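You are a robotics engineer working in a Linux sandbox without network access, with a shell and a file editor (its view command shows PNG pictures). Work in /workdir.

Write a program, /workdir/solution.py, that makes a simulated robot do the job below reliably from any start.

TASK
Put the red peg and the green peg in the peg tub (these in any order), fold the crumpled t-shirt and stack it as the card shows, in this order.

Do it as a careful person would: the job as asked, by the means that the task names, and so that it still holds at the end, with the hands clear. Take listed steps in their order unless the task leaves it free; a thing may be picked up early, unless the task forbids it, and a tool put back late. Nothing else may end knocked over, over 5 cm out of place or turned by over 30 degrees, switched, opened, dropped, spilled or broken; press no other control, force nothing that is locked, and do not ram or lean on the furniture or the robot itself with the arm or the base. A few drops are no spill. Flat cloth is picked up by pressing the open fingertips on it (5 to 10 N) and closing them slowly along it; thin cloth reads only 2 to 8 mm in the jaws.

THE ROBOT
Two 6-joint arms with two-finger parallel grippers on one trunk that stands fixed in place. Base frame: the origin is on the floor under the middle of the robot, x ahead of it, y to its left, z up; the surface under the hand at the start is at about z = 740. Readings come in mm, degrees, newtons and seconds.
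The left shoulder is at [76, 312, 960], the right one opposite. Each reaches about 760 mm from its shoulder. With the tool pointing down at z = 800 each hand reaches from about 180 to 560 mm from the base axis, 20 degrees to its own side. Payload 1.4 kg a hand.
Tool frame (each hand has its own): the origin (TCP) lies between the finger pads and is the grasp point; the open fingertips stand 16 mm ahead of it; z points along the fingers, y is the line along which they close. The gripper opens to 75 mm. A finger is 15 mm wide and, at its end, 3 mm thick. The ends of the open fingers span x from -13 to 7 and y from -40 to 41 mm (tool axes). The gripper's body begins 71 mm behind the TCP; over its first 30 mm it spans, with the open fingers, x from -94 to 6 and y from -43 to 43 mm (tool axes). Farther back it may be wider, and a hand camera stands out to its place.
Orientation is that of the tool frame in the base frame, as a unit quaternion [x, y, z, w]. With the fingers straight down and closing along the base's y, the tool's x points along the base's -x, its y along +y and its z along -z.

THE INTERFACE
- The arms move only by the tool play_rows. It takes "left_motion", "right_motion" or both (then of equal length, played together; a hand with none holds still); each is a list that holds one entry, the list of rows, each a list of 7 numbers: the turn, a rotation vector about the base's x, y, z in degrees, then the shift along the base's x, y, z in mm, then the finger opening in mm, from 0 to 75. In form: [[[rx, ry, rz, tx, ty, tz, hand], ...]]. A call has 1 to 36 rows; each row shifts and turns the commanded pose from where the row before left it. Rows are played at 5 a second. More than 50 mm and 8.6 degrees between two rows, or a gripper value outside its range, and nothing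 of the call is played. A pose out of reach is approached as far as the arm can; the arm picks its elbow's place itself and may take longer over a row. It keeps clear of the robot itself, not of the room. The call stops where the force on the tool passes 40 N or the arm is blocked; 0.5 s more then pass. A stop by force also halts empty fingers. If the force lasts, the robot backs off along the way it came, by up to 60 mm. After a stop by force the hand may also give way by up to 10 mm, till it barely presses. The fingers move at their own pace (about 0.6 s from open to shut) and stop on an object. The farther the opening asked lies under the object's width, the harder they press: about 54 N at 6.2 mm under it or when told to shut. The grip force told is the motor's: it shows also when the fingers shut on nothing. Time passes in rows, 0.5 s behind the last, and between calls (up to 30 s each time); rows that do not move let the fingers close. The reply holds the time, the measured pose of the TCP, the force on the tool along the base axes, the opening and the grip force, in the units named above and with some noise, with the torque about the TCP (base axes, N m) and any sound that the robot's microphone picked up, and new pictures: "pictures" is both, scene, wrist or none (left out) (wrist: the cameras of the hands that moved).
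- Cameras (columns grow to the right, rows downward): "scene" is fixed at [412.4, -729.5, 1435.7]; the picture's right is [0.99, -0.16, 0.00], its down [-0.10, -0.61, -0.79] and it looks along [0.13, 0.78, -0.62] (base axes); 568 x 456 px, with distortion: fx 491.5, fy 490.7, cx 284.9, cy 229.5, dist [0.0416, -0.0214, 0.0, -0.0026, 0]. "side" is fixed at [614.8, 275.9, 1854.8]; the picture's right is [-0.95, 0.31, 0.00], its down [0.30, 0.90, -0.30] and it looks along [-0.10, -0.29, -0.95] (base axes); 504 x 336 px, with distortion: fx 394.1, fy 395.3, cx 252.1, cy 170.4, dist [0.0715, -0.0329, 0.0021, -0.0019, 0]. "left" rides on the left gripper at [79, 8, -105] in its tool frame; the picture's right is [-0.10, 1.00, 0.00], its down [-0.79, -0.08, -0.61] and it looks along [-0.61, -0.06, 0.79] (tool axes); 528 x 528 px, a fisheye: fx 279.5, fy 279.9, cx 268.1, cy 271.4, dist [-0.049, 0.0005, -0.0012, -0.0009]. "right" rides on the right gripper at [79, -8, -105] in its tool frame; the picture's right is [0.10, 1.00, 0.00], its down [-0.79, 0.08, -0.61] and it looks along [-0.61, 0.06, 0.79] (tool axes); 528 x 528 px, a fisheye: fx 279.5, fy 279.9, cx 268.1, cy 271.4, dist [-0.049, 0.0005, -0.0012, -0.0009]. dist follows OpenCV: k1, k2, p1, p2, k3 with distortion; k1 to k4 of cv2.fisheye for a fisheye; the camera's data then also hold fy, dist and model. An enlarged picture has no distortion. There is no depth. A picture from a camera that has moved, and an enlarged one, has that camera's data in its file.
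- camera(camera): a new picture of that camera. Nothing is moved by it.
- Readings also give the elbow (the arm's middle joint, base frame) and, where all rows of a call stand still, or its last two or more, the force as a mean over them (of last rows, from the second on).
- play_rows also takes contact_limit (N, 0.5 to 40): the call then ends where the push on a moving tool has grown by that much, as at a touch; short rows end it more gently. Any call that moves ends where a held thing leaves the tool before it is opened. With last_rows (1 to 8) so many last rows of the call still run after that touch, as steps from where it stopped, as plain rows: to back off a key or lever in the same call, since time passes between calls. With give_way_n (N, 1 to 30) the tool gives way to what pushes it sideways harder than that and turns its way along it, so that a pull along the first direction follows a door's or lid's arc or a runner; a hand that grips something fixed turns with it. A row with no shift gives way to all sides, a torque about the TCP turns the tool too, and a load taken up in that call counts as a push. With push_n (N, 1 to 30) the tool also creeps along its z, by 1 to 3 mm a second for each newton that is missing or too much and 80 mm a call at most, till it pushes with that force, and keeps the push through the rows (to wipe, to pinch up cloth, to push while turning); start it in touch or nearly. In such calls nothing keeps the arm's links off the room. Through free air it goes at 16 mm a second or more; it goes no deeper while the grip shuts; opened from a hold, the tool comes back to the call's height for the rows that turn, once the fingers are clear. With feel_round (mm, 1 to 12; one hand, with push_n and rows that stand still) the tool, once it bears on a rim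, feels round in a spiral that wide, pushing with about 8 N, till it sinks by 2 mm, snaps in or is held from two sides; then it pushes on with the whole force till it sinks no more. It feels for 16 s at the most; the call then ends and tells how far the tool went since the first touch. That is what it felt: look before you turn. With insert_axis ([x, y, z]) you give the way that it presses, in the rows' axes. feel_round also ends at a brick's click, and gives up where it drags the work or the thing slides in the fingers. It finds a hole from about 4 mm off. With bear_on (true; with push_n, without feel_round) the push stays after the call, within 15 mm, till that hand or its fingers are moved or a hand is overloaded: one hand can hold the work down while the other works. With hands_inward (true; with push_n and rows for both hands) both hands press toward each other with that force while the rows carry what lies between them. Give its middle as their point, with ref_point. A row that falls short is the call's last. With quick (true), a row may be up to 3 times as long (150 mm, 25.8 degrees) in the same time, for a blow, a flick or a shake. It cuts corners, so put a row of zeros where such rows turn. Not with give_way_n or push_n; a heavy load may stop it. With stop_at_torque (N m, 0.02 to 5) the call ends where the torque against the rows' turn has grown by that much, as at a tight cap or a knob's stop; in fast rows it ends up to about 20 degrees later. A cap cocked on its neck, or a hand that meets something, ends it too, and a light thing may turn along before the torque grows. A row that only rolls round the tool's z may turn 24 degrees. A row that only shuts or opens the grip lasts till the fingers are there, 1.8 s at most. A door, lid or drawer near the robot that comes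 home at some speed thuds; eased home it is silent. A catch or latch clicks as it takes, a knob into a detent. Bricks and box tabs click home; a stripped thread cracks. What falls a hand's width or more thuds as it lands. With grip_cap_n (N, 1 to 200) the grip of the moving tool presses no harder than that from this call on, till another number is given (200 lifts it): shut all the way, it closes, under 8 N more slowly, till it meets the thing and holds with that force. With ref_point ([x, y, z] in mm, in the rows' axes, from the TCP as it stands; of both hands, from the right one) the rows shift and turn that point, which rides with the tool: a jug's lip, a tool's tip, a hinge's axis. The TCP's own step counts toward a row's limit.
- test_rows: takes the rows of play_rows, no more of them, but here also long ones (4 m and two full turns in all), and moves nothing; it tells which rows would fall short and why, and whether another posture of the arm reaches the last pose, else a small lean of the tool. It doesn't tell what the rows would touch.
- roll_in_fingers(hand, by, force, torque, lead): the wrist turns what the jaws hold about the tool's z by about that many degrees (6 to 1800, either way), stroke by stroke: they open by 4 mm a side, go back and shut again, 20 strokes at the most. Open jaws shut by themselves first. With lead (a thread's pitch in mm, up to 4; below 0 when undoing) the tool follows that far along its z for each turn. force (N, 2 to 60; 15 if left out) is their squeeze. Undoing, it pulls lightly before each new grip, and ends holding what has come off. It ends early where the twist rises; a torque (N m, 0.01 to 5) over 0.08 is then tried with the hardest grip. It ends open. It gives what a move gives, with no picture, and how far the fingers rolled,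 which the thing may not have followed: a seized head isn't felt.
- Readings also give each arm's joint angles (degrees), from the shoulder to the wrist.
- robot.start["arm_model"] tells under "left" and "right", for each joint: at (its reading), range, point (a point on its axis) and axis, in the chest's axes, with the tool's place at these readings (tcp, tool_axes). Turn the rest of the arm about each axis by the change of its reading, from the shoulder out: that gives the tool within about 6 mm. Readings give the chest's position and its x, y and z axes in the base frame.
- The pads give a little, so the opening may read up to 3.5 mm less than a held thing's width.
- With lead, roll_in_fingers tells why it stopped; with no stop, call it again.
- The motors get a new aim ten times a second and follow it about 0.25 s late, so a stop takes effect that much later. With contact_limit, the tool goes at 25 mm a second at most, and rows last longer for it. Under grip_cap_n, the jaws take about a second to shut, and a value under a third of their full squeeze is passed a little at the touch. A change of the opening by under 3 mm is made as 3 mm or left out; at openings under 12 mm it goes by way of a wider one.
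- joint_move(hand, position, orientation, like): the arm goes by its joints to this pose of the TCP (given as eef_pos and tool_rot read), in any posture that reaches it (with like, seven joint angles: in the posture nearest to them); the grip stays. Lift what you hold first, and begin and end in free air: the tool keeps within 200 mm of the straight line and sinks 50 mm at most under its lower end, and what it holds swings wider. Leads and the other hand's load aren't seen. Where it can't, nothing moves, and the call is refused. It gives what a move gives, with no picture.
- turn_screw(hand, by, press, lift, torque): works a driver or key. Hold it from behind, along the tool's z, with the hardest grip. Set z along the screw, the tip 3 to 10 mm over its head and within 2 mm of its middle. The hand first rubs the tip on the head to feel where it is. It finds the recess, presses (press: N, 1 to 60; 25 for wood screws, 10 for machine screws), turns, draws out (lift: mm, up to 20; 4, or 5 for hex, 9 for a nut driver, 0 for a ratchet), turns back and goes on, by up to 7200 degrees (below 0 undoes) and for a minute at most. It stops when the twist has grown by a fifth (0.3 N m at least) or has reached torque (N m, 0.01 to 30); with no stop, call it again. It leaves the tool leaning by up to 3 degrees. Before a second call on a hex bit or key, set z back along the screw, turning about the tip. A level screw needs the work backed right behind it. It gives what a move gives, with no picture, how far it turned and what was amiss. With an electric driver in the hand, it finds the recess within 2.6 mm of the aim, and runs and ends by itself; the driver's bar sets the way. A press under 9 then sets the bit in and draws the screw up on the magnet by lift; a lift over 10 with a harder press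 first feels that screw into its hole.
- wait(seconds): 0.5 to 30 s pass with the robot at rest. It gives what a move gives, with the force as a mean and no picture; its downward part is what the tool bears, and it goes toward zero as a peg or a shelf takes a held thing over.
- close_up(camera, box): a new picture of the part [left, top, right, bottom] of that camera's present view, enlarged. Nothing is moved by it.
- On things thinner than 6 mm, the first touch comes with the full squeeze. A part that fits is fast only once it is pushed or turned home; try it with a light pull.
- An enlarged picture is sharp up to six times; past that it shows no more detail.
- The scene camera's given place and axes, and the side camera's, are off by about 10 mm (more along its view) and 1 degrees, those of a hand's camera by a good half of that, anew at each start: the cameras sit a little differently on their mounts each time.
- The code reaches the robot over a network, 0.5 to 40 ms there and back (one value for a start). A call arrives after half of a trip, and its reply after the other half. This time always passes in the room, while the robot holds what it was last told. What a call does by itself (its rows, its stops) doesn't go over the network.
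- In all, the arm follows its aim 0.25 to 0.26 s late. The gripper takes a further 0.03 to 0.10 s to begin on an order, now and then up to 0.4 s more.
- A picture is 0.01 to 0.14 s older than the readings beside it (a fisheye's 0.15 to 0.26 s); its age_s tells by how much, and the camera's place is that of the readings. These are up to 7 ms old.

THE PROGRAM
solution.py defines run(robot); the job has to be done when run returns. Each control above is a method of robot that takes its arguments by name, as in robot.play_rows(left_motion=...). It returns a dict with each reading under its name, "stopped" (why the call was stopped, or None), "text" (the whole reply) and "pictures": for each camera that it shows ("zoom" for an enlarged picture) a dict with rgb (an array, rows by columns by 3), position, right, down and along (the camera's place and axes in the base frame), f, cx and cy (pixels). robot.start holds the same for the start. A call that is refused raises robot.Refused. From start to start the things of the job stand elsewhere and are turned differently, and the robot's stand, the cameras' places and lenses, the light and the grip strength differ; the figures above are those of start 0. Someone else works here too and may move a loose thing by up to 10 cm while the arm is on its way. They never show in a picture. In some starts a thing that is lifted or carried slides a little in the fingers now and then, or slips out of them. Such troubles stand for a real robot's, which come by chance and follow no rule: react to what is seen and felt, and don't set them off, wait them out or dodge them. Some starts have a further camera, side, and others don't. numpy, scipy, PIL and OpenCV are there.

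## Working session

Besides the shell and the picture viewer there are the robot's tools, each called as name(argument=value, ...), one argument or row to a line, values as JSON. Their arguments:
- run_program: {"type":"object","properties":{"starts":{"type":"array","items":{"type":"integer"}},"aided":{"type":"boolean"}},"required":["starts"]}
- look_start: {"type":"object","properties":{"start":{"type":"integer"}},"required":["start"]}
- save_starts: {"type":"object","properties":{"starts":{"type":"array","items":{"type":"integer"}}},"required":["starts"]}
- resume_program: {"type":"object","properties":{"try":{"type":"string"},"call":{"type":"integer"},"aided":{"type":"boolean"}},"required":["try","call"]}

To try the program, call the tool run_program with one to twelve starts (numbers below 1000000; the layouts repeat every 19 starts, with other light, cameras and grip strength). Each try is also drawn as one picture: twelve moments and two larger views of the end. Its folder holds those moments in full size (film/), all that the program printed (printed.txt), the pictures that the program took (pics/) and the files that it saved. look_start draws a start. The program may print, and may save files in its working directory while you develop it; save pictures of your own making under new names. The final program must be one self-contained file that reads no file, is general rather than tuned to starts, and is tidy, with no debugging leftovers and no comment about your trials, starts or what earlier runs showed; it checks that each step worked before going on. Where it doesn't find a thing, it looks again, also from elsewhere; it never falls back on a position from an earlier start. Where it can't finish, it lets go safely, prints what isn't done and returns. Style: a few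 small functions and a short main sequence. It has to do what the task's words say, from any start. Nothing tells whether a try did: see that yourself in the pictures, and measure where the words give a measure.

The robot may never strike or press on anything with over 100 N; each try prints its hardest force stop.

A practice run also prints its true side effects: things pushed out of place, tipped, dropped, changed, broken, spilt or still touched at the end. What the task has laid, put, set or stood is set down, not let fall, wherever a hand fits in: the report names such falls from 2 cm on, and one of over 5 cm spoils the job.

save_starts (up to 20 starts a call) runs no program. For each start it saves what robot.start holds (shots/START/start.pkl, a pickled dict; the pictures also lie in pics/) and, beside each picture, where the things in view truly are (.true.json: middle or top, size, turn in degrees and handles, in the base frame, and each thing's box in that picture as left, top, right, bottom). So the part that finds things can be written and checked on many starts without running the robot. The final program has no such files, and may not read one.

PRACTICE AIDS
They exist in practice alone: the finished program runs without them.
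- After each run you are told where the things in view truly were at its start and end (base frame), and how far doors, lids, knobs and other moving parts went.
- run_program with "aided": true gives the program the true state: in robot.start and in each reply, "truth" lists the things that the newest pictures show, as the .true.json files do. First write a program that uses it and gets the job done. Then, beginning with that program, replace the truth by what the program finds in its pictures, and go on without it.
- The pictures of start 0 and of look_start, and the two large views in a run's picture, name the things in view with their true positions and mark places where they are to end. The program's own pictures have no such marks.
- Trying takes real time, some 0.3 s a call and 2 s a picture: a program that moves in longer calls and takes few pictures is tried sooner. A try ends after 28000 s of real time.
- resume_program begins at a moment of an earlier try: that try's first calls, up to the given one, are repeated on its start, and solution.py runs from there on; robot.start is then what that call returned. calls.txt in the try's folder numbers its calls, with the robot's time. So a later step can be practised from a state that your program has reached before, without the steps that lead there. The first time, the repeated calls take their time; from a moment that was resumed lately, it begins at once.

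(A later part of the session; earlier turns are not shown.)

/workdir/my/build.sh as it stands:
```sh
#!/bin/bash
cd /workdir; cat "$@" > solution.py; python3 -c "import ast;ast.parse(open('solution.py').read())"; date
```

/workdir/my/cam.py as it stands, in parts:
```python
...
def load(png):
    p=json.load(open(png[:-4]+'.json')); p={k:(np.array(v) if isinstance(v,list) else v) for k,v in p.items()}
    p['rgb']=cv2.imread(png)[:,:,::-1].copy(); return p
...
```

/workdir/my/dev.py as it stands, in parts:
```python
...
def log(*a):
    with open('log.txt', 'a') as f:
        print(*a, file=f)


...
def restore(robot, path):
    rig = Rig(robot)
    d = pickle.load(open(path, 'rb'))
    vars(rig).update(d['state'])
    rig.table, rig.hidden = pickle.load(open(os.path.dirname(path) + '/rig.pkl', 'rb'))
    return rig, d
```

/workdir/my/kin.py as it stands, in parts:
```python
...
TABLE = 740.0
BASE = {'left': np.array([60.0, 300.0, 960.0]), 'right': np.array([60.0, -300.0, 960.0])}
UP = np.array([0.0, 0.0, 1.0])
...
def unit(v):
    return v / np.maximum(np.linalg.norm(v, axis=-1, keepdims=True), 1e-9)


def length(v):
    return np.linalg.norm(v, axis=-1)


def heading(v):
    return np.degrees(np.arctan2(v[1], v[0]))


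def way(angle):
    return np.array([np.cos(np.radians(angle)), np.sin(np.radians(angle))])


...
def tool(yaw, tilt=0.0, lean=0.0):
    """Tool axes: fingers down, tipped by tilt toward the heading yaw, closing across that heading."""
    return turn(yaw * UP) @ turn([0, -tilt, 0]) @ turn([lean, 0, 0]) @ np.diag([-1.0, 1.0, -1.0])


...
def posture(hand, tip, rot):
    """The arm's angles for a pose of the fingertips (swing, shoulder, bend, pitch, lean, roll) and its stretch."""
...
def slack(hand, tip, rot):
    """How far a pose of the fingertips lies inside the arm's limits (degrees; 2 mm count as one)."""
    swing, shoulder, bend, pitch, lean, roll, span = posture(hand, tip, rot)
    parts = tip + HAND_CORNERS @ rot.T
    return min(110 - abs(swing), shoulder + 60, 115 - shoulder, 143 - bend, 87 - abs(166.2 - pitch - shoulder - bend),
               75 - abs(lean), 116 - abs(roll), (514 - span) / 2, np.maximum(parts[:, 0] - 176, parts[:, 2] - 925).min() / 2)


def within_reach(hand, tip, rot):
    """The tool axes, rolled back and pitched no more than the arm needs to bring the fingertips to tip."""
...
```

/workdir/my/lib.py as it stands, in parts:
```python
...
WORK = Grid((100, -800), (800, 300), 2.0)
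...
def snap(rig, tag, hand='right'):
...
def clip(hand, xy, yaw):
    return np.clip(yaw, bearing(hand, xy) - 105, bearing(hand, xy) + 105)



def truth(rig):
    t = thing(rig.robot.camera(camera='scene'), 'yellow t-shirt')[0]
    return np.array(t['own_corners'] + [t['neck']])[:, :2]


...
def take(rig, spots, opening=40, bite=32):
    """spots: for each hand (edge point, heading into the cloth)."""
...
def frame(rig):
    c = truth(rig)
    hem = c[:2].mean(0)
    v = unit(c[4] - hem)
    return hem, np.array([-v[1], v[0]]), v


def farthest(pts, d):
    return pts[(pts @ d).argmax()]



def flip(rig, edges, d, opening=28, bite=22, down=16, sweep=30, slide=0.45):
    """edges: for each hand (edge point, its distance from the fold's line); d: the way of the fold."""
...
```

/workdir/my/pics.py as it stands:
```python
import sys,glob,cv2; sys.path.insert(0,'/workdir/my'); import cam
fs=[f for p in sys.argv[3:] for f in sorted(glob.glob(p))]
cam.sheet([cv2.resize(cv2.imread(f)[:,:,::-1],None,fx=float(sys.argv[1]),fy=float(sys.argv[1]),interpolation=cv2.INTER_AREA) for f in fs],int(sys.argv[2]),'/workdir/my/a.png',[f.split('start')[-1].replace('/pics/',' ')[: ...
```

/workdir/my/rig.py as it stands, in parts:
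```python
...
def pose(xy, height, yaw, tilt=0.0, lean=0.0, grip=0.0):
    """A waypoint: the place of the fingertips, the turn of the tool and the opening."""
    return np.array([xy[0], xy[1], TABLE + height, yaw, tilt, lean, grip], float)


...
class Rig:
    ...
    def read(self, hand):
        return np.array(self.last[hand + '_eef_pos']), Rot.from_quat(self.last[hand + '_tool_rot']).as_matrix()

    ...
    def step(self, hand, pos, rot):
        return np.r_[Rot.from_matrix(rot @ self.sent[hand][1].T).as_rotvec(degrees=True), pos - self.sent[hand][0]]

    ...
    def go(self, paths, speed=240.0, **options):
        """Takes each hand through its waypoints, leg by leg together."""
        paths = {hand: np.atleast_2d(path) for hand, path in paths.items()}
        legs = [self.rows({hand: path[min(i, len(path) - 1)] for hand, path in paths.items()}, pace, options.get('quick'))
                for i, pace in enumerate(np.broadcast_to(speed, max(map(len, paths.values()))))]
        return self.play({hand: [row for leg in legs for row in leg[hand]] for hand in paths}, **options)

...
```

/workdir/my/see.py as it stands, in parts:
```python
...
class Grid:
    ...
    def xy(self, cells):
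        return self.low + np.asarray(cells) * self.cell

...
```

```bash
cd /workdir; python3 - <<'EOF'
import pickle
d=pickle.load(open('shots/0/start.pkl','rb'))
import json
print(json.dumps(d['arm_model'],default=str)[:3000])
print(d.keys())
EOF
python3 my/pics.py 1 2 'runs/020_start16/film/*1[01]*' ; ls runs/020_start16 runs/020_start16/film
```

```text
{"left": {"at": [-36.74, 5.09, 0.0, 100.21, 74.35, 90.8, -36.58], "range": [[-148.0, 173.0], [-88.0, 118.0], [0.0, 0.0], [2.0, 175.0], [-88.0, 88.0], [2.0, 178.0], [-118.0, 118.0]], "point": [[60.0, 300.0, -40.9], [76.0, 311.9, 0.0], [76.0, 311.9, 0.0], [94.8, 326.0, 263.0], [296.9, 476.8, 256.2], [328.9, 500.7, 182.4], [297.1, 477.6, 146.9]], "axis": [[0.0, 0.0, -1.0], [-0.5981, 0.8014, 0.0], [0.0, 0.0, 0.0], [-0.5981, 0.8014, 0.0], [-0.5981, 0.8014, 0.0], [0.8014, 0.5981, 0.0061], [0.0035, -0.0148, 0.9999]], "slides": [false, false, false, false, false, false, false], "tcp": [252.7, 479.4, 16.0], "tool_axes": [[-1.0, -0.0027, 0.0034], [-0.0027, 0.9999, 0.0148], [-0.0035, 0.0148, -0.9999]]}, "right": {"at": [33.45, 19.96, 0.0, 81.87, 78.28, 90.19, 33.17], "range": [[-148.0, 173.0], [-88.0, 118.0], [0.0, 0.0], [2.0, 175.0], [-88.0, 88.0], [2.0, 178.0], [-118.0, 118.0]], "point": [[60.0, -300.0, -40.9], [76.7, -289.0, 0.0], [76.7, -289.0, 0.0], [151.9, -239.3, 248.1], [362.2, -100.3, 256.6], [395.1, -78.7, 182.6], [362.1, -100.6, 147.3]], "axis": [[0.0, 0.0, 1.0], [-0.5512, 0.8344, 0.0], [0.0, 0.0, 0.0], [-0.5512, 0.8344, 0.0], [-0.5512, 0.8344, 0.0], [-0.8344, -0.5512, 0.002], [0.0002, -0.0038, -1.0]], "slides": [false, false, false, false, false, false, false], "tcp": [318.1, -101.3, 16.3], "tool_axes": [[-1.0, -0.0048, -0.0002], [-0.0048, 1.0, -0.0038], [0.0002, -0.0038, -1.0]]}}
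dict_keys(['stopped', 'text', 'time_s', 'left_eef_pos', 'left_tool_rot', 'left_force', 'left_moment', 'left_grip_width', 'left_finger_force', 'left_joint angles', 'left_elbow', 'right_eef_pos', 'right_tool_rot', 'right_force', 'right_moment', 'right_grip_width', 'right_finger_force', 'right_joint angles', 'right_elbow', 'chest position', 'chest axes', 'pictures', 'arm_model'])
runs/020_start16:
calls.txt
film
film.png
k01_hang.pkl
k02_mid.pkl
k03_down.pkl
k04_laid.pkl
log.txt
pics
printed.txt
rig.pkl
solution.py

runs/020_start16/film:
00_172s.png
01_186s.png
02_186s.png
03_198s.png
04_205s.png
05_210s.png
06_210s.png
07_211s.png
08_212s.png
09_215s.png
10_215s.png
11_215s.png
```

```bash
cd /workdir; cat > my/c2.py <<'EOF'
exec(''.join(open(f'/workdir/my/{n}.py').read() for n in ('kin',)))
import pickle,glob,re
np.set_printoptions(suppress=True,precision=0,linewidth=200)
S=[]
for f in sorted(glob.glob('/workdir/runs/021_start*/coll.pkl')): S+=pickle.load(open(f,'rb'))
def frames(hand,p):
    rot=tool(*p[3:6]); tip=p[:3]
    sw,sh,be,pi,le,ro,span=posture(hand,tip,rot)
    out=np.r_[way(sw),0]; side=np.r_[way(sw+90),0]
    w=tip-182.3*rot[:,2]-44*rot[:,0]
    pi=np.radians(pi); ahead=np.cos(pi)*out+np.sin(pi)*UP; down=np.sin(pi)*out-np.cos(pi)*UP
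    elbow=BASE[hand]+20*out+264*(np.sin(np.radians(sh))*out+np.cos(np.radians(sh))*UP)
    fd=np.sin(np.radians(sh+be))*out+np.cos(np.radians(sh+be))*UP
    # frames: tool (origin tip), link4 (origin w; ahead, side, down), forearm (origin joint4; along, side, normal)
    j4=w-74*down
    return np.array([np.c_[rot,tip],np.c_[ahead,side,down,w],np.c_[fd,side,np.cross(fd,side),j4]])
A,B,K=[],[],[]
for L,Rs,t in S:
    if t.startswith('every'):
        for r in (Rs[-1],): A.append(frames('left',L)); B.append(frames('right',r)); K.append(1)
    else:
        m=re.search(r'row (\d+): the arm would meet the other',t)
        if not m or 'left hand would' in t: continue
        k=int(m.group(1))
        if k<=2: continue
        A.append(frames('left',L)); B.append(frames('right',(Rs[k-1]+Rs[k-2])/2)); K.append(0)
A,B,K=map(np.array,(A,B,K)); print(len(K),(K==0).sum())
# capsules: frame, p0, p1, r
caps=[(0,(0,20,-5),(-30,20,-80),12),(0,(0,-20,-5),(-30,-20,-80),12),(0,(-60,0,-105),(-25,0,-105),42),(0,(-44,0,-110),(-44,0,-190),38),(0,(79,0,-125),(30,0,-130),30),(0,(0,0,-200),(90,0,-200),10),
      (1,(0,0,0),(60,0,0),35),(1,(40,0,0),(0,0,-74),35),(2,(0,0,0),(-250,0,-30),35)]
F=np.array([c[0] for c in caps]); x0=np.array([[*c[1],*c[2],c[3]] for c in caps],float)
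def segd(p1,q1,p2,q2):
    d1,d2,r=q1-p1,q2-p2,p1-p2
    a,e,f,c,b=(d1*d1).sum(-1)+1e-6,(d2*d2).sum(-1)+1e-6,(d2*r).sum(-1),(d1*r).sum(-1),(d1*d2).sum(-1)
    s=np.clip((b*f-c*e)/(a*e-b*b+1e-6),0,1); t=np.clip((b*s+f)/e,0,1); s=np.clip((b*t-c)/a,0,1)
    return length(r+d1*s[...,None]-d2*t[...,None])
def gaps(x,A,B):
    x=x.reshape(-1,7)
    pt=lambda M,q:np.einsum('ncij,cj->nci',M[:,F],np.c_[q,np.ones(len(q))])
    return segd(pt(A,x[:,:3])[:,:,None],pt(A,x[:,3:6])[:,:,None],pt(B,x[:,:3])[:,None],pt(B,x[:,3:6])[:,None])-x[:,6][:,None]-x[:,6][None]
def res(x,tau,prior):
    g=gaps(x,A,B).reshape(len(A),-1); m=g.min(1); w=np.exp(-(g-m[:,None])/tau); m=(g*w).sum(1)/w.sum(1)
    return np.r_[np.where(K==0,m,np.minimum(m,0)),(x-x0.ravel())*prior]
if __name__=='__main__':
    x=x0.ravel().copy()
    r=res(x,.5,0)[:len(K)]; print('start',np.percentile(r[K==0],[1,5,25,50,75,95,99]))
    for tau,sc in ((10,15),(5,8),(2,5),(1,4)):
        x=optimize.least_squares(res,x,args=(tau,.1),loss='soft_l1',f_scale=sc,max_nfev=15).x
        r=res(x,.5,0)[:len(K)]; print(tau,np.percentile(r[K==0],[1,5,25,50,75,95,99]),np.percentile(r[K==1],[1,5]))
    print(x.reshape(-1,7))
    g=gaps(x,A,B)[K==0].reshape((K==0).sum(),-1).argmin(1); print(np.bincount(g,minlength=len(F)**2).reshape(len(F),-1))
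    np.save('/workdir/my/caps.npy',x)
EOF
time python3 my/c2.py
```

```text
1003 830
start [-56. -43. -16.  -2.   5.  14.  22.]
10 [-18. -15. -11.  -8.  -4.   2.  18.] [-17. -12.]
5 [-13. -10.  -6.  -3.   1.   7.  26.] [-9. -5.]
2 [-11.  -7.  -3.  -1.   3.   9.  28.] [-6. -3.]
1 [-10.  -7.  -3.  -0.   3.  10.  29.] [-5. -2.]
[[   2.   19.   -5.  -28.   10.  -61.   -9.]
 [  -1.  -25.    9.  -17.  -13.  -48.   14.]
 [ -96.   -1. -106.   13.    0. -124.    9.]
 [ -45.   -9. -161.  -46.    7. -206.   25.]
 [  96.   -1. -141.   66.   -5. -150.    4.]
 [   1.    0. -196.  117.    3. -223.  -26.]
 [  -9.    1.   -8.   75.   -2.   10.   28.]
 [  72.   -1.  -20.  -14.   -8.  -50.   30.]
 [  16.   -1.  -12. -226.   14.   95.   43.]]
[[  0   0   0   0   0   0   0   0   0]
 [  0   0   0   0   0   0   0   0   0]
 [  0   0   6   0  10   0  20   2   0]
 [  0   0   1   0  14   0   7  11   0]
 [  0   0  11   4   1   0  16   8   0]
 [  0   0   0   1   0   0   0   0   2]
 [  0   0  29  11  24   1 168  86  32]
 [  0   0   2  12   0   0 132  51  91]
 [  0   0   0   0   0   5  20  38  14]]
real	0m36.360s
user	0m32.920s
sys	0m8.028s
```

```bash
cd /workdir; cat > my/c3.py <<'EOF'
exec(open('/workdir/my/c2.py').read().split("if __name__")[0])
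caps=[(0,(0,15,0),(-25,15,-70),10),(0,(0,-15,0),(-25,-15,-70),10),(0,(-80,0,-106),(0,0,-115),20),(0,(-44,0,-130),(-44,0,-200),30),(0,(90,0,-135),(60,0,-145),15),
      (1,(-9,0,-5),(75,0,5),28),(1,(72,0,-20),(70,0,-70),20),(1,(40,-20,-60),(0,-20,-74),25),(1,(40,20,-60),(0,20,-74),25),(2,(0,0,0),(-80,0,40),35),(2,(-60,0,60),(-250,0,60),35)]
F=np.array([c[0] for c in caps]); x0=np.array([[*c[1],*c[2],c[3]] for c in caps],float)
x=x0.ravel().copy()
for tau,sc in ((4,10),(2,5),(1,4),(.5,3)):
    x=optimize.least_squares(res,x,args=(tau,.15),loss='soft_l1',f_scale=sc,max_nfev=14).x
    r=res(x,.3,0)[:len(K)]; print(tau,np.percentile(r[K==0],[1,5,25,50,75,95,99]),np.percentile(r[K==1],[1,5]))
print(x.reshape(-1,7))
g=gaps(x,A,B)[K==0].reshape((K==0).sum(),-1).argmin(1); print(np.bincount(g,minlength=len(F)**2).reshape(len(F),-1))
np.savez('/workdir/my/caps.npz',x=x,F=F)
EOF
time python3 my/c3.py
```

```text
1003 830
4 [-12.  -9.  -5.  -2.   1.   7.  16.] [-8. -4.]
2 [-9. -7. -3. -1.  2.  7. 17.] [-5. -2.]
1 [-8. -6. -2. -0.  2.  7. 17.] [-4. -2.]
0.5 [-7. -5. -2. -0.  2.  7. 17.] [-4. -2.]
[[ -11.   43.    3.  -34.   50.  -90.    1.]
 [  21.  -27.  -43.  -96.  -68.  -82.    2.]
 [-100.   14. -111.   19.    2. -129.    4.]
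 [ -43.   -4. -164.  -45.    5. -206.   27.]
 [  99.   -1. -141.   51.    5. -148.    3.]
 [  -4.    7.   -5.   72.   -6.   10.   26.]
 [  84.   22.    4.   80.  -11.  -38.   11.]
 [  12.  -25.  -42.  -19.  -27.  -59.   20.]
 [  66.   -1.  -21.   -9.   10.  -44.   30.]
 [  12.    9.   -9.  -58.   -7.   18.   39.]
 [ -63.    7.   29. -240.   73.   68.   31.]]
[[  4   0   0   0   1   0   0   0   0   0   0]
 [ 11   4   8   1   3  10   0   0   1   0   0]
 [  0   1   4   0   6  11   4   0   1   0   0]
 [  0   0   0   0  19   1   9   0   9   0   0]
 [  0   0   8   5   1   9   9   0   4   0   0]
 [  0   2  26   8  19  26 117   0  69  15   0]
 [  0   0   2   4   7  14   5   0  38  39   0]
 [  0   0   0   0   0   9  43   0  45   0   0]
 [  0   0   1   2   0  17  72   0  59  29   1]
 [  0   0   0   0   0   1   4   0   3   6   2]
 [  0   0   0   0   0   0   0   0   0   0   1]]
real	0m59.188s
user	0m50.552s
sys	0m12.913s
```

View /workdir/my/a.png

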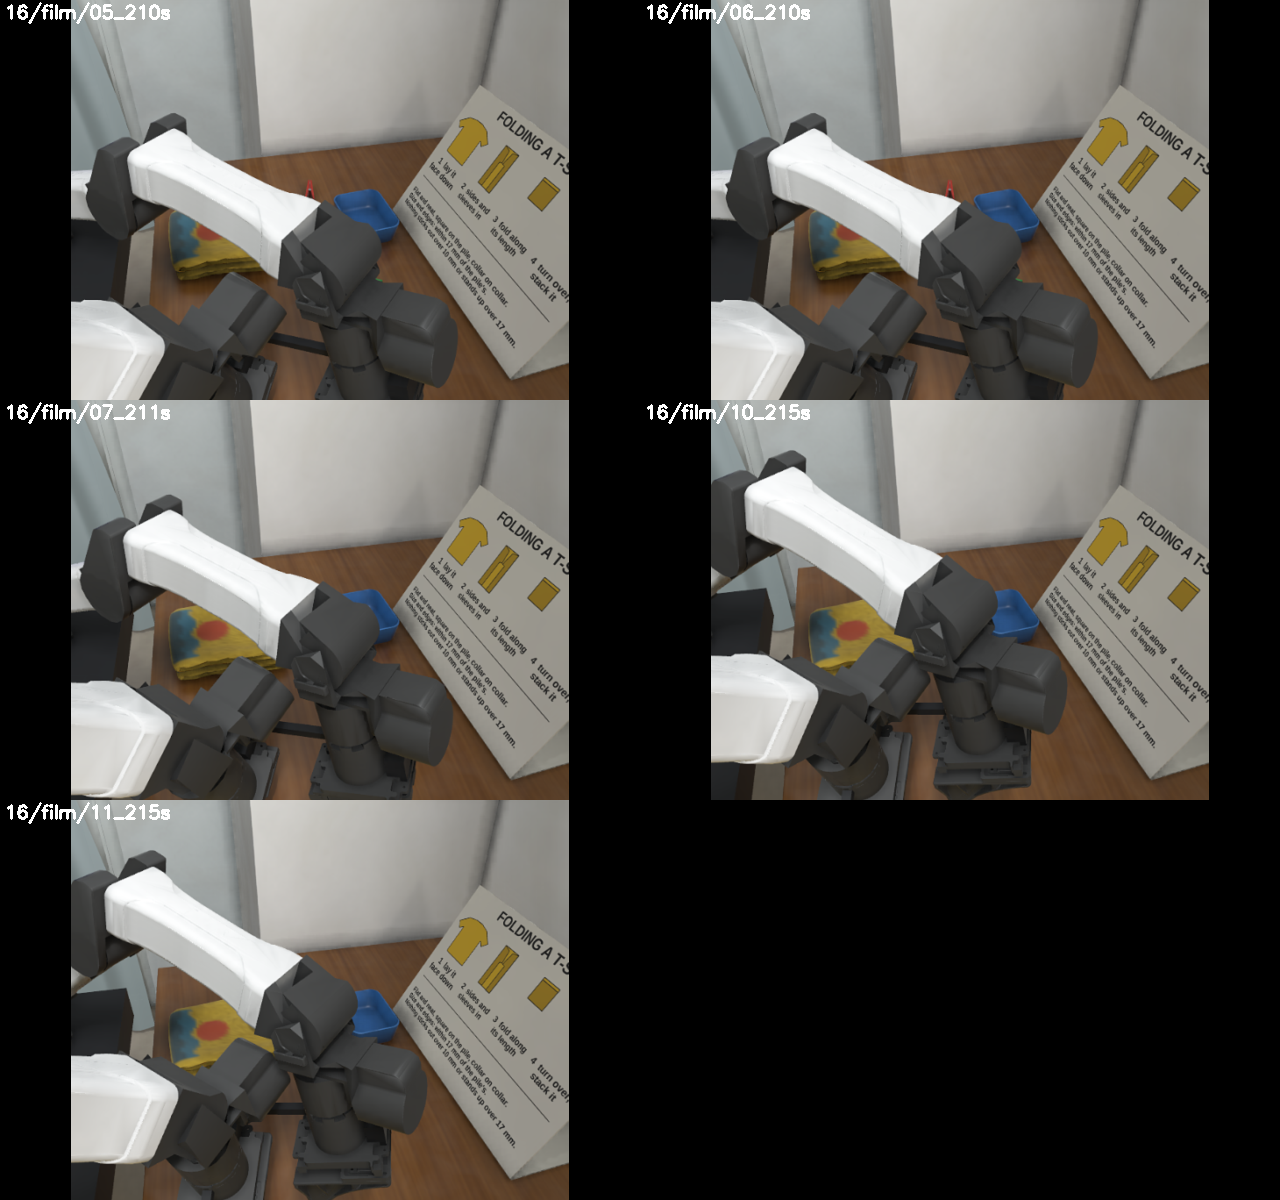

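```bash
cd /workdir; cat > my/coll.py <<'EOF'
exec(open('/workdir/my/c2.py').read().split("A,B,K=[],[],[]")[0].replace("for f in sorted(glob","for f in [] and sorted(glob"))
_d=np.load('/workdir/my/caps.npz'); X=_d['x'].reshape(-1,7).copy(); F=_d['F']
X[0]=(0,18,0,-25,25,-80,8); X[1]=(0,-18,0,-25,-25,-80,8)
X=np.r_[X,[[-80,-28,-102,-80,28,-102,15],[-9,-28,-102,-9,28,-102,15],[79,0,-130,79,0,-135,18]]]; F=np.r_[F,0,0,0]
def segd(p1,q1,p2,q2):
    d1,d2,r=q1-p1,q2-p2,p1-p2
    a,e,f,c,b=(d1*d1).sum(-1)+1e-6,(d2*d2).sum(-1)+1e-6,(d2*r).sum(-1),(d1*r).sum(-1),(d1*d2).sum(-1)
    s=np.clip((b*f-c*e)/(a*e-b*b+1e-6),0,1); t=np.clip((b*s+f)/e,0,1); s=np.clip((b*t-c)/a,0,1)
    return length(r+d1*s[...,None]-d2*t[...,None])
def caps_of(hand,p):
    M=frames(hand,p)[F]
    return [np.einsum('cij,cj->ci',M,np.c_[q,np.ones(len(q))]) for q in (X[:,:3],X[:,3:6])]
def cgap(a,b): return (segd(a[0][:,None],a[1][:,None],b[0][None],b[1][None])-X[:,6][:,None]-X[:,6][None]).min()
def gap(L,R): return cgap(caps_of('left',L),caps_of('right',R))
def P(xy,h,yaw,tilt=0,lean=0): return np.array([xy[0],xy[1],TABLE+h,yaw,tilt,lean,0.])
def sl(hand,p): return slack(hand,p[:3],tool(*p[3:6]))
EOF
cat > my/c4.py <<'EOF'
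exec(open('/workdir/my/coll.py').read())
for a,neck in ((90,(330,-60)),(90,(330,-120)),(105,(305,-60)),(105,(305,-120)),(120,(290,-60)),(120,(290,-120))):
    v,u=way(a),way(a+90); neck=np.array(neck,float)
    l,r=neck-85*u,neck+85*u
    Ls=[(ly,lt,ll,P(l,-8,a-90+ly,lt,ll)) for ly in (-180,-165,-150,-135,-45,-30,-15,0,15,30) for lt in range(-32,41,8) for ll in (0,-12,12)]
    Ls=[(*x,caps_of('left',x[3])) for x in Ls if sl('left',x[3])>=3]
    Rs=[(ry,rt,0,P(r,-8,a-90+ry,rt,0)) for ry in (-45,-30,-15,0,15,30,45) for rt in range(-32,41,8)]
    Rs=[(*x,caps_of('right',x[3])) for x in Rs if sl('right',x[3])>=3]
    out=[]
    for L in Ls:
        for R in Rs:
            g=cgap(L[4],R[4])
            off=lambda y:abs((y+90)%180-90)
            if g>15: out.append((off(L[0])+off(R[0])+.5*(abs(L[1])+abs(R[1]))+abs(L[2])*1.5,L[:3],R[:2],round(g)))
    out.sort(); print(a,neck,len(Ls),len(Rs),len(out))
    for o in out[:6]: print('    ',o)
    for o in [o for o in out if o[1][2]==0][:4]: print('  nl',o)
EOF
time python3 my/c4.py
```

```text
90 [330. -60.] 134 30 151
     (49.0, (30, 0, 0), (15, -8), 21)
     (61.0, (-150, 24, 0), (15, -8), 19)
     (64.0, (15, 8, 0), (45, 0), 21)
     (64.0, (30, 0, 0), (30, -8), 33)
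     (68.0, (15, 8, 0), (45, -8), 17)
     (71.0, (0, 0, -12), (-45, -16), 18)
  nl (49.0, (30, 0, 0), (15, -8), 21)
  nl (61.0, (-150, 24, 0), (15, -8), 19)
  nl (64.0, (15, 8, 0), (45, 0), 21)
  nl (64.0, (30, 0, 0), (30, -8), 33)
90 [ 330. -120.] 84 30 67
     (67.0, (0, 8, -12), (-45, 0), 17)
     (83.0, (0, 8, -12), (-45, -32), 18)
     (86.0, (-15, 16, -12), (-45, 0), 16)
     (86.0, (15, 0, -12), (-45, -16), 19)
     (87.0, (0, 16, -12), (-45, -32), 20)
     (90.0, (-15, 16, -12), (-45, -8), 20)
105 [305. -60.] 202 20 448
     (45.0, (0, 0, 0), (45, 0), 15)
     (49.0, (0, -8, 0), (45, 0), 29)
     (49.0, (0, 0, 0), (45, -8), 19)
     (50.0, (0, -8, 0), (30, -32), 17)
     (53.0, (0, -8, 0), (45, -8), 31)
     (53.0, (0, 0, 0), (45, -16), 20)
  nl (45.0, (0, 0, 0), (45, 0), 15)
  nl (49.0, (0, -8, 0), (45, 0), 29)
  nl (49.0, (0, 0, 0), (45, -8), 19)
  nl (50.0, (0, -8, 0), (30, -32), 17)
105 [ 305. -120.] 150 20 256
     (53.0, (15, 0, 0), (30, -16), 18)
     (60.0, (15, 0, 0), (45, 0), 33)
     (64.0, (15, 0, 0), (45, -8), 34)
     (64.0, (15, 8, 0), (45, 0), 21)
     (68.0, (-165, 16, 0), (45, 0), 19)
     (68.0, (0, -16, -12), (-30, -24), 17)
  nl (53.0, (15, 0, 0), (30, -16), 18)
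  nl (60.0, (15, 0, 0), (45, 0), 33)
  nl (64.0, (15, 0, 0), (45, -8), 34)
  nl (64.0, (15, 8, 0), (45, 0), 21)
120 [290. -60.] 258 17 564
     (46.0, (0, -24, 0), (30, -8), 17)
     (46.0, (0, -16, 0), (30, -16), 18)
     (49.0, (0, -16, 12), (15, -16), 18)
     (49.0, (15, 0, 0), (30, -8), 19)
     (50.0, (0, -32, 0), (30, -8), 28)
     (50.0, (0, -24, 0), (30, -16), 24)
  nl (46.0, (0, -24, 0), (30, -8), 17)
  nl (46.0, (0, -16, 0), (30, -16), 18)
  nl (49.0, (15, 0, 0), (30, -8), 19)
  nl (50.0, (0, -32, 0), (30, -8), 28)
120 [ 290. -120.] 190 17 358
     (49.0, (15, 0, 0), (30, -8), 19)
     (50.0, (0, -24, 0), (30, -16), 17)
     (50.0, (0, -8, 0), (30, -32), 15)
     (53.0, (15, -8, 0), (30, -8), 19)
     (53.0, (15, 8, 0), (30, -8), 15)
     (54.0, (0, -24, 0), (30, -24), 15)
  nl (49.0, (15, 0, 0), (30, -8), 19)
  nl (50.0, (0, -24, 0), (30, -16), 17)
  nl (50.0, (0, -8, 0), (30, -32), 15)
  nl (53.0, (15, -8, 0), (30, -8), 19)
real	0m2.450s
user	0m2.563s
sys	0m0.043s
```

```bash
cd /workdir
cat > my/c5.py <<'EOF'
exec(open('/workdir/my/coll.py').read())
def reach(hand,p):
    rot=within_reach(hand,p[:3],tool(*p[3:6])); yaw,tilt,lean=Rot.from_matrix(rot@tool(0)).as_euler('ZYX',degrees=True)
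    return np.r_[p[:3],yaw,-tilt,lean,0]
G=165
def both(c,h,t,lt=0,rt=0,ly=30,ry=30): 
    c=np.array(c,float); return reach('left',P(c+G/2*way(t),h,min(ly+t,90),lt)),reach('right',P(c-G/2*way(t),h,min(ry+t,90),rt))
for py in (64,130,260,381):
  print(py)
  for s in [((330,-175),0,0,0,-8),((330,-200),80,0,0,-8),((340,-200),300,15,0,-8),((350,-150),440,45),((420,py-100),490,90),((425,py),490,90),((425,py),440,90),((225,py),250,90),((235,py),215,90),((340,py),160,90),((425,py),70,90)]:
    L,R=both(*s); print('  ',s,round(gap(L,R)),L[3:6],round(sl('left',L)),R[3:6],round(sl('right',R)))
EOF
python3 my/c5.py; G="(140,-620),(640,0)" python3 my/show.py 1.2 3 'runs/011_start16/k01*' 'runs/018_start16/k0*'
```

```text
64
   ((330, -175), 0, 0, 0, -8) -7 [ 30.   2. -16.] 2 [30. -8.  0.] 9
   ((330, -200), 80, 0, 0, -8) -18 [ 30.   2. -22.] 3 [30. -8.  0.] 13
   ((340, -200), 300, 15, 0, -8) -23 [ 43.  -5. -36.] 2 [45.  8. -7.] 2
   ((350, -150), 440, 45) 57 [ 61. -17. -39.] 3 [ 82.  22. -33.] 3
   ((420, -36), 490, 90) 64 [ 76. -18. -39.] 4 [ 98.  19. -44.] 4
   ((425, 64), 490, 90) 68 [ 85. -15. -39.] 3 [103.  30. -47.] 2
   ((425, 64), 440, 90) 51 [ 87. -12. -31.] 3 [ 99.  25. -38.] 3
   ((225, 64), 250, 90) -6 [78. -0.  0.] 4 [90.  1. -0.] 2
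   ((235, 64), 215, 90) -5 [80. -0.  0.] 5 [90. -0.  0.] 9
   ((340, 64), 160, 90) -4 [90. -0.  0.] 5 [90. -0.  0.] 14
   ((425, 64), 70, 90) -4 [90. -0.  0.] 9 [90. -0.  0.] 17
130
   ((330, -175), 0, 0, 0, -8) -7 [ 30.   2. -16.] 2 [30. -8.  0.] 9
   ((330, -200), 80, 0, 0, -8) -18 [ 30.   2. -22.] 3 [30. -8.  0.] 13
   ((340, -200), 300, 15, 0, -8) -23 [ 43.  -5. -36.] 2 [45.  8. -7.] 2
   ((350, -150), 440, 45) 57 [ 61. -17. -39.] 3 [ 82.  22. -33.] 3
   ((420, 30), 490, 90) 68 [ 84. -18. -37.] 2 [101.  26. -46.] 3
   ((425, 130), 490, 90) 70 [ 87.  -9. -41.] 3 [108.  37. -51.] 3
   ((425, 130), 440, 90) 54 [ 88.  -7. -32.] 3 [103.  32. -42.] 3
   ((225, 130), 250, 90) -5 [90. -1. -1.] 2 [90.  5. -2.] 2
   ((235, 130), 215, 90) -5 [90. -0.  0.] 10 [90.  1. -0.] 3
   ((340, 130), 160, 90) -5 [90. -0.  0.] 17 [90.  1. -0.] 4
   ((425, 130), 70, 90) -6 [90. -0.  0.] 19 [90.  3. -3.] 2
260
   ((330, -175), 0, 0, 0, -8) -7 [ 30.   2. -16.] 2 [30. -8.  0.] 9
   ((330, -200), 80, 0, 0, -8) -18 [ 30.   2. -22.] 3 [30. -8.  0.] 13
   ((340, -200), 300, 15, 0, -8) -23 [ 43.  -5. -36.] 2 [45.  8. -7.] 2
   ((350, -150), 440, 45) 57 [ 61. -17. -39.] 3 [ 82.  22. -33.] 3
   ((420, 160), 490, 90) 70 [ 88.  -6. -42.] 2 [111.  40. -53.] 3
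   ((425, 260), 490, 90) 66 [ 92.   5. -44.] 3 [123.  50. -64.] 2
   ((425, 260), 440, 90) 61 [ 91.   4. -35.] 3 [114.  46. -53.] 2
   ((225, 260), 250, 90) 16 [90. -0.  0.] 3 [92. 22. -8.] 3
   ((235, 260), 215, 90) 10 [90. -0.  0.] 11 [91. 18. -7.] 3
   ((340, 260), 160, 90) 12 [90. -0.  0.] 26 [ 92.  19. -12.] 3
   ((425, 260), 70, 90) 14 [90. -0.  0.] 39 [ 93.  21. -17.] 3
381
   ((330, -175), 0, 0, 0, -8) -7 [ 30.   2. -16.] 2 [30. -8.  0.] 9
   ((330, -200), 80, 0, 0, -8) -18 [ 30.   2. -22.] 3 [30. -8.  0.] 13
   ((340, -200), 300, 15, 0, -8) -23 [ 43.  -5. -36.] 2 [45.  8. -7.] 2
   ((350, -150), 440, 45) 57 [ 61. -17. -39.] 3 [ 82.  22. -33.] 3
   ((420, 281), 490, 90) 66 [ 93.   7. -43.] 3 [126.  52. -67.] 2
   ((425, 381), 490, 90) 77 [ 97.  17. -44.] 3 [ 158.   58. -101.] 3
   ((425, 381), 440, 90) 78 [ 95.  14. -35.] 3 [143.  58. -83.] 3
   ((225, 381), 250, 90) 63 [90. -0.  0.] 6 [ 96.  44. -15.] 3
   ((235, 381), 215, 90) 56 [90. -0.  0.] 14 [ 95.  40. -14.] 3
   ((340, 381), 160, 90) 59 [90. -0.  0.] 23 [ 99.  40. -23.] 3
   ((425, 381), 70, 90) 68 [90. -0.  0.] 34 [103.  41. -32.] 3
```

View /workdir/my/a.png

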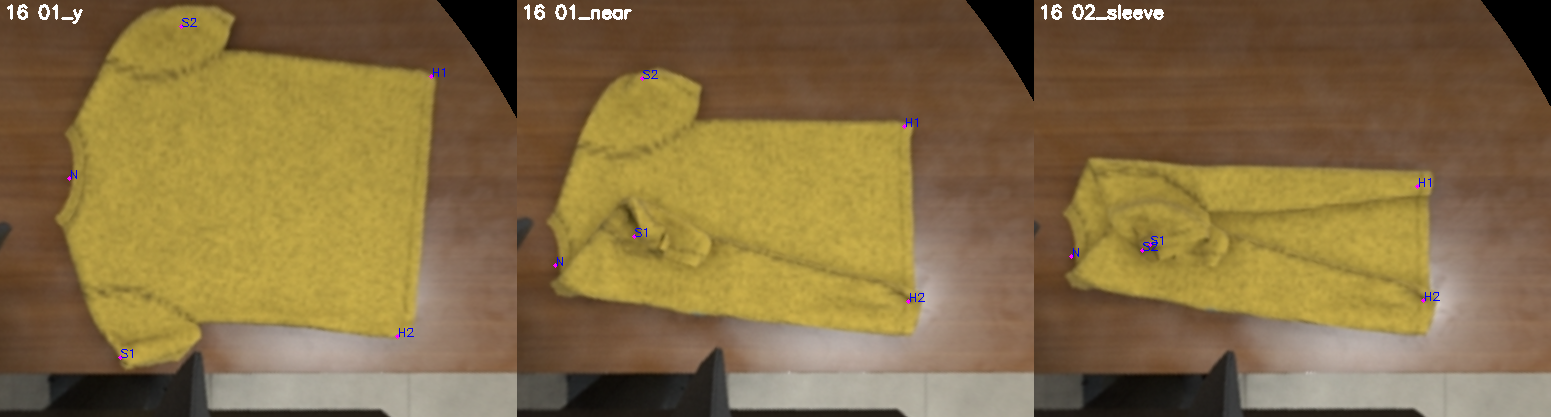

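```bash
cd /workdir; cat > my/e13.py <<'EOF'


def run(robot):
    rig, d = restore(robot, '/workdir/runs/011_start16/k01_y.pkl')
    pts = WORK.xy(np.argwhere(d['mask']))
    hem, u, v = frame(rig)
    s, h = farthest(pts, unit(u + 0.45 * v)) - 10 * v, farthest(pts, unit(u - v)) + 12 * v
    take(rig, {'left': (s, heading(-u)), 'right': (h, heading(-u))}, 28, 22)
    l, r = rig.aim['left'].copy(), rig.aim['right'].copy()
    gap = (s - h) @ v - 6
    yl, yr = -165, -165 - gap
    steps = [((l[0] + 30, l[1], 90), (r[0] + 20, r[1], 70)), ((400, yl, 450), (400, yr, 380)), ((510, yl, 440), (510, yr, 370)), ((520, yl, 400), (520, yr, 330)),
             ((380, yl, 275), (380, yr, 195)), ((240, yl + 4, 200), (240, yr, 108)),
             ((240, yl, 130), (240, yr, 55)), ((280, yl, 85), (252, yr, 40)), ((325, yl, 45), (268, yr, 26)), ((342, yl, 18), (272, yr, 16))]
    rig.go({hand: [pose(step[i], step[i][2], p[3]) for step in steps] for i, (hand, p) in enumerate((('left', l), ('right', r)))}, [200] * 5 + [160] + [110] * 4)
    l, r = rig.aim['left'].copy(), rig.aim['right'].copy()
    rig.go({'left': [l + (0, 0, 1, 0, 0, 0, 28), l + (0, 0, 30, 0, 0, 0, 28), l + (0, 0, 100, 0, 0, 0, 28)],
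            'right': [r + (0, 0, 1, 0, 0, 0, 28), r + (20, 0, 10, 0, 0, 0, 28), r + (25, 0, 100, 0, 0, 0, 28)]}, [5.1, 80, 220])
    pts = snap(rig, 'near')
    c = truth(rig)
    low = pts[pts[:, 1] < pts[:, 1].min() + 40]
    hem = np.array([low[:, 0].max() - 158, low[:, 1].min()])
    v = unit(c[4] - hem); u = np.array([-v[1], v[0]])
    s = farthest(pts, unit(-u + 0.2 * v))
    log(hem, v, s)
    flip(rig, {'right': (s, -(s - hem) @ u - 100)}, unit(u + 0.1 * v), sweep=0)
    pts = snap(rig, 'sleeve')
EOF
my/build.sh my/kin.py my/see.py my/rig.py my/dev.py my/lib.py my/e13.py; tail -5 runs/011_start16/calls.txt
```

```text
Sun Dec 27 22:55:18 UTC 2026
108 169.2 s play_rows
109 170.9 s play_rows
110 171.9 s wait
111 171.9 s camera
112 172.1 s camera
```

resume_program(
  try="011_start16",
  call=112,
  aided=true,
)

```text
start 16: the program ran to its end; ended at 205 s after 19 calls; force stops 0; side effects: none; picture: runs/022_start16/film.png
truly, at the start (base frame, mm): red peg middle [516.0, 502.0, 747.0], turned -102.0 degrees; peg tub top [601.0, 369.0, 744.0], turned -85.0 degrees; green peg middle [550.0, 220.0, 747.0], turned -38.0 degrees; yellow t-shirt middle [496.0, 47.0, 768.0], its own corners (two of the hem, then the upper outer ends) [[495.0, -10.0, 741.0], [404.0, 62.0, 742.0], [402.0, 55.0, 742.0], [548.0, 42.0, 741.0]], the middle of its top edge [531.0, 113.0, 745.0], 19% lying open; folded yellow t-shirt middle [335.0, 381.0, 771.0], turned -87.0 degrees; folded yellow t-shirt middle [348.0, 375.0, 750.0], turned -89.0 degrees
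truly, at the end (base frame, mm): red peg middle [516.0, 502.0, 747.0], turned -102.0 degrees; peg tub top [601.0, 369.0, 744.0], turned -85.0 degrees; green peg middle [550.0, 220.0, 747.0], turned -38.0 degrees; yellow t-shirt middle [347.0, -245.0, 749.0], its own corners (two of the hem, then the upper outer ends) [[410.0, -467.0, 748.0], [271.0, -466.0, 764.0], [342.0, -147.0, 759.0], [348.0, -131.0, 766.0]], the middle of its top edge [325.0, -48.0, 742.0], 54% lying open; folded yellow t-shirt middle [335.0, 381.0, 771.0], turned -87.0 degrees; folded yellow t-shirt middle [348.0, 375.0, 750.0], turned -89.0 degrees; peg tub middle [601.0, 369.0, 762.0], turned -85.0 degrees
```

```bash
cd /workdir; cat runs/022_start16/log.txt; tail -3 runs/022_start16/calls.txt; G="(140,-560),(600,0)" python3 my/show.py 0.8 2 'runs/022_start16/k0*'
```

```text
pinch {'left': (array([ 205.2, -162.6]), np.float64(37.42354566990883), -24), 'right': (array([ 246.9, -474.7]), np.float64(-93.05900295537467), 0)}
  [174.7|5] l [ 205 -163  880] e[0 0 0 0 0 0] F[ 5 -5 -1] w28.1 f0 r [ 250 -479  884] e[ 3 -4  0  0  0  0] F[ 3 -5  2] w27.6 f0 stops so far: 1
  [178.1|35] l [ 203 -176  750] e[ -2 -13  21  -4   1   0] F[0 1 6] w4.1 f14 r [ 256 -479  742] e[ 8 -4 11  0 -2  0] F[ 0  1 12] w2.4 f55 stops so far: 1
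  [185.9|102] l [ 249 -168  856] e- F[0 0 2] w3.8 f13 r [ 245 -468  790] e- F[-1  1  0] w2.4 f55 stops so far: 1
  [187.9|115] l [ 338 -169  761] e[-4 -4  3  0  0  0] F[ 3 -5  0] w3.8 f13 r [ 273 -467  755] e[ 1  0 -1  0 -1  0] F[-2  1  1] w2.4 f55 stops so far: 1
  [189.6|126] l [ 340 -168  853] e[-2 -3 -5  0  0  0] F[ 5 -8  0] w27.8 f0 r [ 295 -468  854] e[-2 -1 -2  1  0  0] F[ 0  2 -2] w28.3 f0 stops so far: 1
  [192.2|128] r [ 302 -216 1086] e[ 2 -1 -4  0  0 -1] F[ 2 -1  0] w74.9 f0 l [278 259 957] e[-2 -1 -3  0  0  0] F[ 2 -2  0] w74.9 f0 stops so far: 1
locate 76 [-0.4 -0.  -0.2  1.2  0.7  2. ] 0.24
## 1 near t=193.2 open 0.73 top 782.0 [[486, -465, 742], [271, -469, 764], [339, -147, 758], [549, -144, 741], [318, -48, 742]]
[ 338. -488.] [-0.  1.] [ 552. -126.]
pinch {'right': (array([ 544. , -125.6]), np.float64(89.81873405624466), 4)}
  [194.8|134] r [ 543 -130  871] e[-1 -4 -9 -1  1  0] F[-11  -5  -3] w28.3 f0 stops so far: 1
  [198.2|155] r [ 547 -129  742] e[ 3 -3 14  0  0 -1] F[7 3 5] w1.7 f55 stops so far: 1
  [200.9|176] r [ 345 -116  757] e[ 3 -1  1  0  0  0] F[ 0 -1  2] w1.7 f54 stops so far: 1
  [202.5|185] r [ 333 -119  847] e[ 1 -5 -3  0  1  0] F[-1  0 -2] w27.6 f0 stops so far: 1
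  [203.6|187] r [ 297 -217 1094] e[-3 -2  4  0  0  0] F[-4 -2 -4] w74.9 f0 l [278 258 957] e[-2 -2 -3  0  0  0] F[1 0 1] w74.9 f0 stops so far: 1
locate 58 [-0.3 -0.1  0.2  0.6  0.9  2.1] 0.27
## 2 sleeve t=204.6 open 0.54 top 786.0 [[410, -467, 748], [271, -466, 764], [342, -147, 759], [348, -131, 766], [325, -48, 742]]
129 204.6 s wait
130 204.6 s camera
131 204.8 s camera
```

View /workdir/my/a.png

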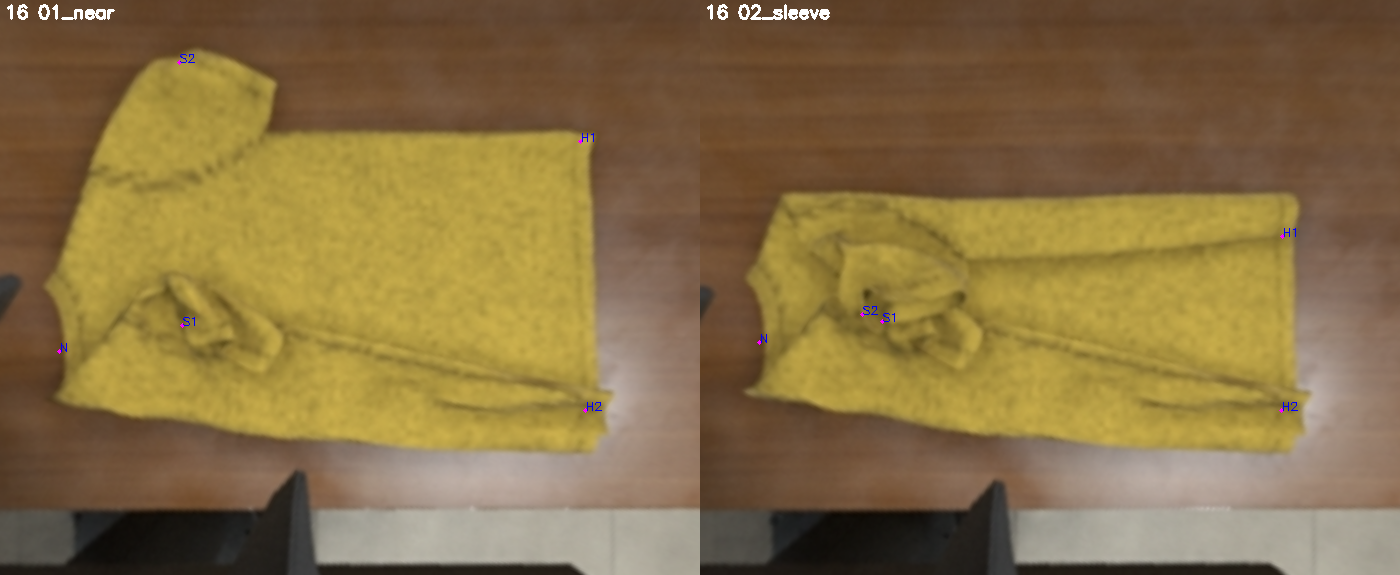

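```bash
cd /workdir
cat > my/c4.py <<'EOF'
exec(open('/workdir/my/coll.py').read())
l,r=(432,-82),(288,-68)
Ls=[(ly,lt,ll,P(l,-8,ly,lt,ll)) for ly in (-180,-165,-150,-135,-45,-30,-15,0,15,30,45) for lt in range(-32,41,8) for ll in (0,-12,12)]
Ls=[(*x,caps_of('left',x[3])) for x in Ls if sl('left',x[3])>=3]
Rs=[(ry,rt,rl,P(r,-8,ry,rt,rl)) for ry in (-45,-30,-15,0,15,30,45) for rt in range(-32,41,8) for rl in (0,-10,10)]
Rs=[(*x,caps_of('right',x[3])) for x in Rs if sl('right',x[3])>=3]
out=[]
for L in Ls:
    for R in Rs:
        g=cgap(L[4],R[4])
        off=lambda y:abs((y+90)%180-90)
        if g>15: out.append((off(L[0])+off(R[0])+.5*(abs(L[1])+abs(R[1]))+abs(L[2])*1.5+abs(R[2])*1.5,L[:3],R[:3],round(g)))
out.sort()
for o in out[:25]: print('    ',o)
EOF
python3 my/c4.py
```

```text
     (76.0, (-45, 16, 0), (-15, 16, 0), 17)
     (76.0, (15, 16, 0), (30, 16, -10), 21)
     (76.0, (30, 16, 0), (-15, 16, -10), 18)
     (79.0, (-30, 16, -12), (-15, 16, 0), 22)
     (79.0, (45, -24, -12), (0, 8, 0), 20)
     (80.0, (30, 16, 0), (-30, 24, 0), 15)
     (80.0, (30, 16, 0), (30, 24, 0), 31)
     (81.0, (0, 32, 0), (-45, 40, 0), 15)
     (82.0, (-15, 8, -12), (-30, 0, 10), 21)
     (83.0, (-150, 0, 0), (30, 16, -10), 22)
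     (83.0, (45, -32, -12), (0, 8, 0), 26)
     (84.0, (-165, -8, 0), (-45, 40, 0), 30)
     (84.0, (30, 24, 0), (-30, 24, 0), 22)
     (86.0, (-15, 8, -12), (-30, -8, 10), 17)
     (86.0, (-15, 8, -12), (-30, 8, 10), 28)
     (86.0, (30, -16, -12), (30, 0, 0), 18)
     (87.0, (-150, 32, 12), (-15, 16, 0), 20)
     (87.0, (-150, 32, 12), (15, 16, 0), 27)
     (87.0, (30, 16, 0), (30, 8, -10), 26)
     (87.0, (30, 16, 0), (45, 8, 0), 16)
     (88.0, (15, 16, 0), (-45, 40, 0), 30)
     (88.0, (15, 24, 0), (-45, 32, 0), 18)
     (88.0, (15, 24, 0), (-30, 32, -10), 21)
     (90.0, (-15, 8, -12), (-45, 16, 0), 16)
     (90.0, (-15, 8, -12), (-30, 16, 10), 21)
```

```bash
cd /workdir; cat > my/c5.py <<'EOF'
exec(open('/workdir/my/coll.py').read())
def reach(hand,p):
    rot=within_reach(hand,p[:3],tool(*p[3:6])); yaw,tilt,lean=Rot.from_matrix(rot@tool(0)).as_euler('ZYX',degrees=True)
    return np.r_[p[:3],yaw,-tilt,lean,0]
G=140
def both(c,h,t,ly,lt,ry,rt): 
    c=np.array(c,float); return P(c+G/2*way(t),h,ly,lt),P(c-G/2*way(t),h,ry,rt)
py=130
st=[both(*s) for s in [((360,-75),0,-5,30,16,30,24),((360,-80),100,5,30,10,35,24),((360,-90),280,35,55,-5,60,22),((370,-80),440,70,80,-12,85,20),((425,py-60),460,90,90,-15,90,20),((425,py),440,90,90,-15,90,20),((425,py),400,90,90,-15,90,20),((225,py),205,90,85,-15,90,22),((235,py),175,90,85,-15,90,22),((340,py),115,90,90,-15,90,22),((425,py),30,90,90,-15,90,22)]]
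for a,b in zip(st,st[1:]):
    for s in (0,.33,.66):
        L,R=reach('left',a[0]+s*(b[0]-a[0])),reach('right',a[1]+s*(b[1]-a[1])); print('  ',L[:3],round(gap(L,R)),L[3:6],round(sl('left',L)),R[3:6],round(sl('right',R)))
EOF
python3 my/c5.py
```

```text
   [430. -81. 740.] 27 [30. 16.  0.] 4 [30. 24.  0.] 5
   [430. -79. 773.] 20 [30. 14.  0.] 2 [32. 24.  0.] 5
   [430. -76. 806.] 9 [30. 13. -2.] 3 [33. 24. -0.] 6
   [430. -74. 840.] -3 [31. 11. -4.] 3 [35. 24.  0.] 7
   [426. -66. 899.] -19 [39.  6. -7.] 3 [43. 23.  0.] 27
   [422. -58. 959.] -22 [ 46.  -0. -11.] 2 [52. 23.  0.] 35
   [ 417.  -50. 1020.] 1 [ 53.  -7. -16.] 2 [60. 22.  0.] 19
   [ 410.  -38. 1073.] 9 [ 60. -13. -19.] 2 [68. 21.  0.] 3
   [ 402.  -26. 1126.] 50 [ 66. -19. -23.] 3 [ 81.  29. -11.] 3
   [ 394.  -14. 1180.] 89 [ 69. -25. -27.] 2 [ 97.  32. -26.] 3
   [ 404.   37. 1187.] 91 [ 74. -26. -27.] 3 [ 99.  34. -26.] 2
   [ 414.   88. 1193.] 96 [ 77. -26. -29.] 3 [102.  36. -29.] 3
   [ 425.  140. 1200.] 106 [ 79. -25. -31.] 2 [109.  39. -37.] 2
   [ 425.  160. 1193.] 105 [ 79. -24. -31.] 3 [109.  40. -36.] 2
   [ 425.  180. 1187.] 104 [ 80. -22. -32.] 3 [109.  41. -36.] 3
   [ 425.  200. 1180.] 101 [ 80. -21. -31.] 2 [109.  42. -36.] 2
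   [ 425.  200. 1167.] 98 [ 81. -20. -29.] 3 [108.  42. -34.] 3
   [ 425.  200. 1154.] 92 [ 82. -20. -26.] 3 [106.  40. -31.] 3
   [ 425.  200. 1140.] 87 [ 83. -20. -24.] 2 [104.  39. -28.] 2
   [ 359.  200. 1076.] 52 [ 85. -18. -11.] 2 [94. 30. -9.] 3
   [ 293.  200. 1011.] 23 [ 87. -15.   0.] 4 [90. 21.  0.] 11
   [225. 200. 945.] 25 [ 85. -15.  -0.] 15 [90. 22.  0.] 34
   [228. 200. 935.] 25 [ 85. -15.  -0.] 18 [90. 22.  0.] 36
   [232. 200. 925.] 25 [ 85. -15.  -0.] 21 [90. 22.  0.] 38
   [235. 200. 915.] 25 [ 85. -15.  -0.] 22 [90. 22.  0.] 36
   [270. 200. 895.] 25 [ 87. -15.   0.] 24 [90. 22.  0.] 30
   [304. 200. 875.] 25 [ 88. -15.   0.] 25 [90. 22.  0.] 43
   [340. 200. 855.] 26 [ 90. -15.   0.] 24 [90. 22.  0.] 43
   [368. 200. 827.] 26 [ 90. -15.   0.] 24 [90. 22.  0.] 42
   [396. 200. 799.] 26 [ 90. -15.   0.] 24 [90. 22.  0.] 36
```

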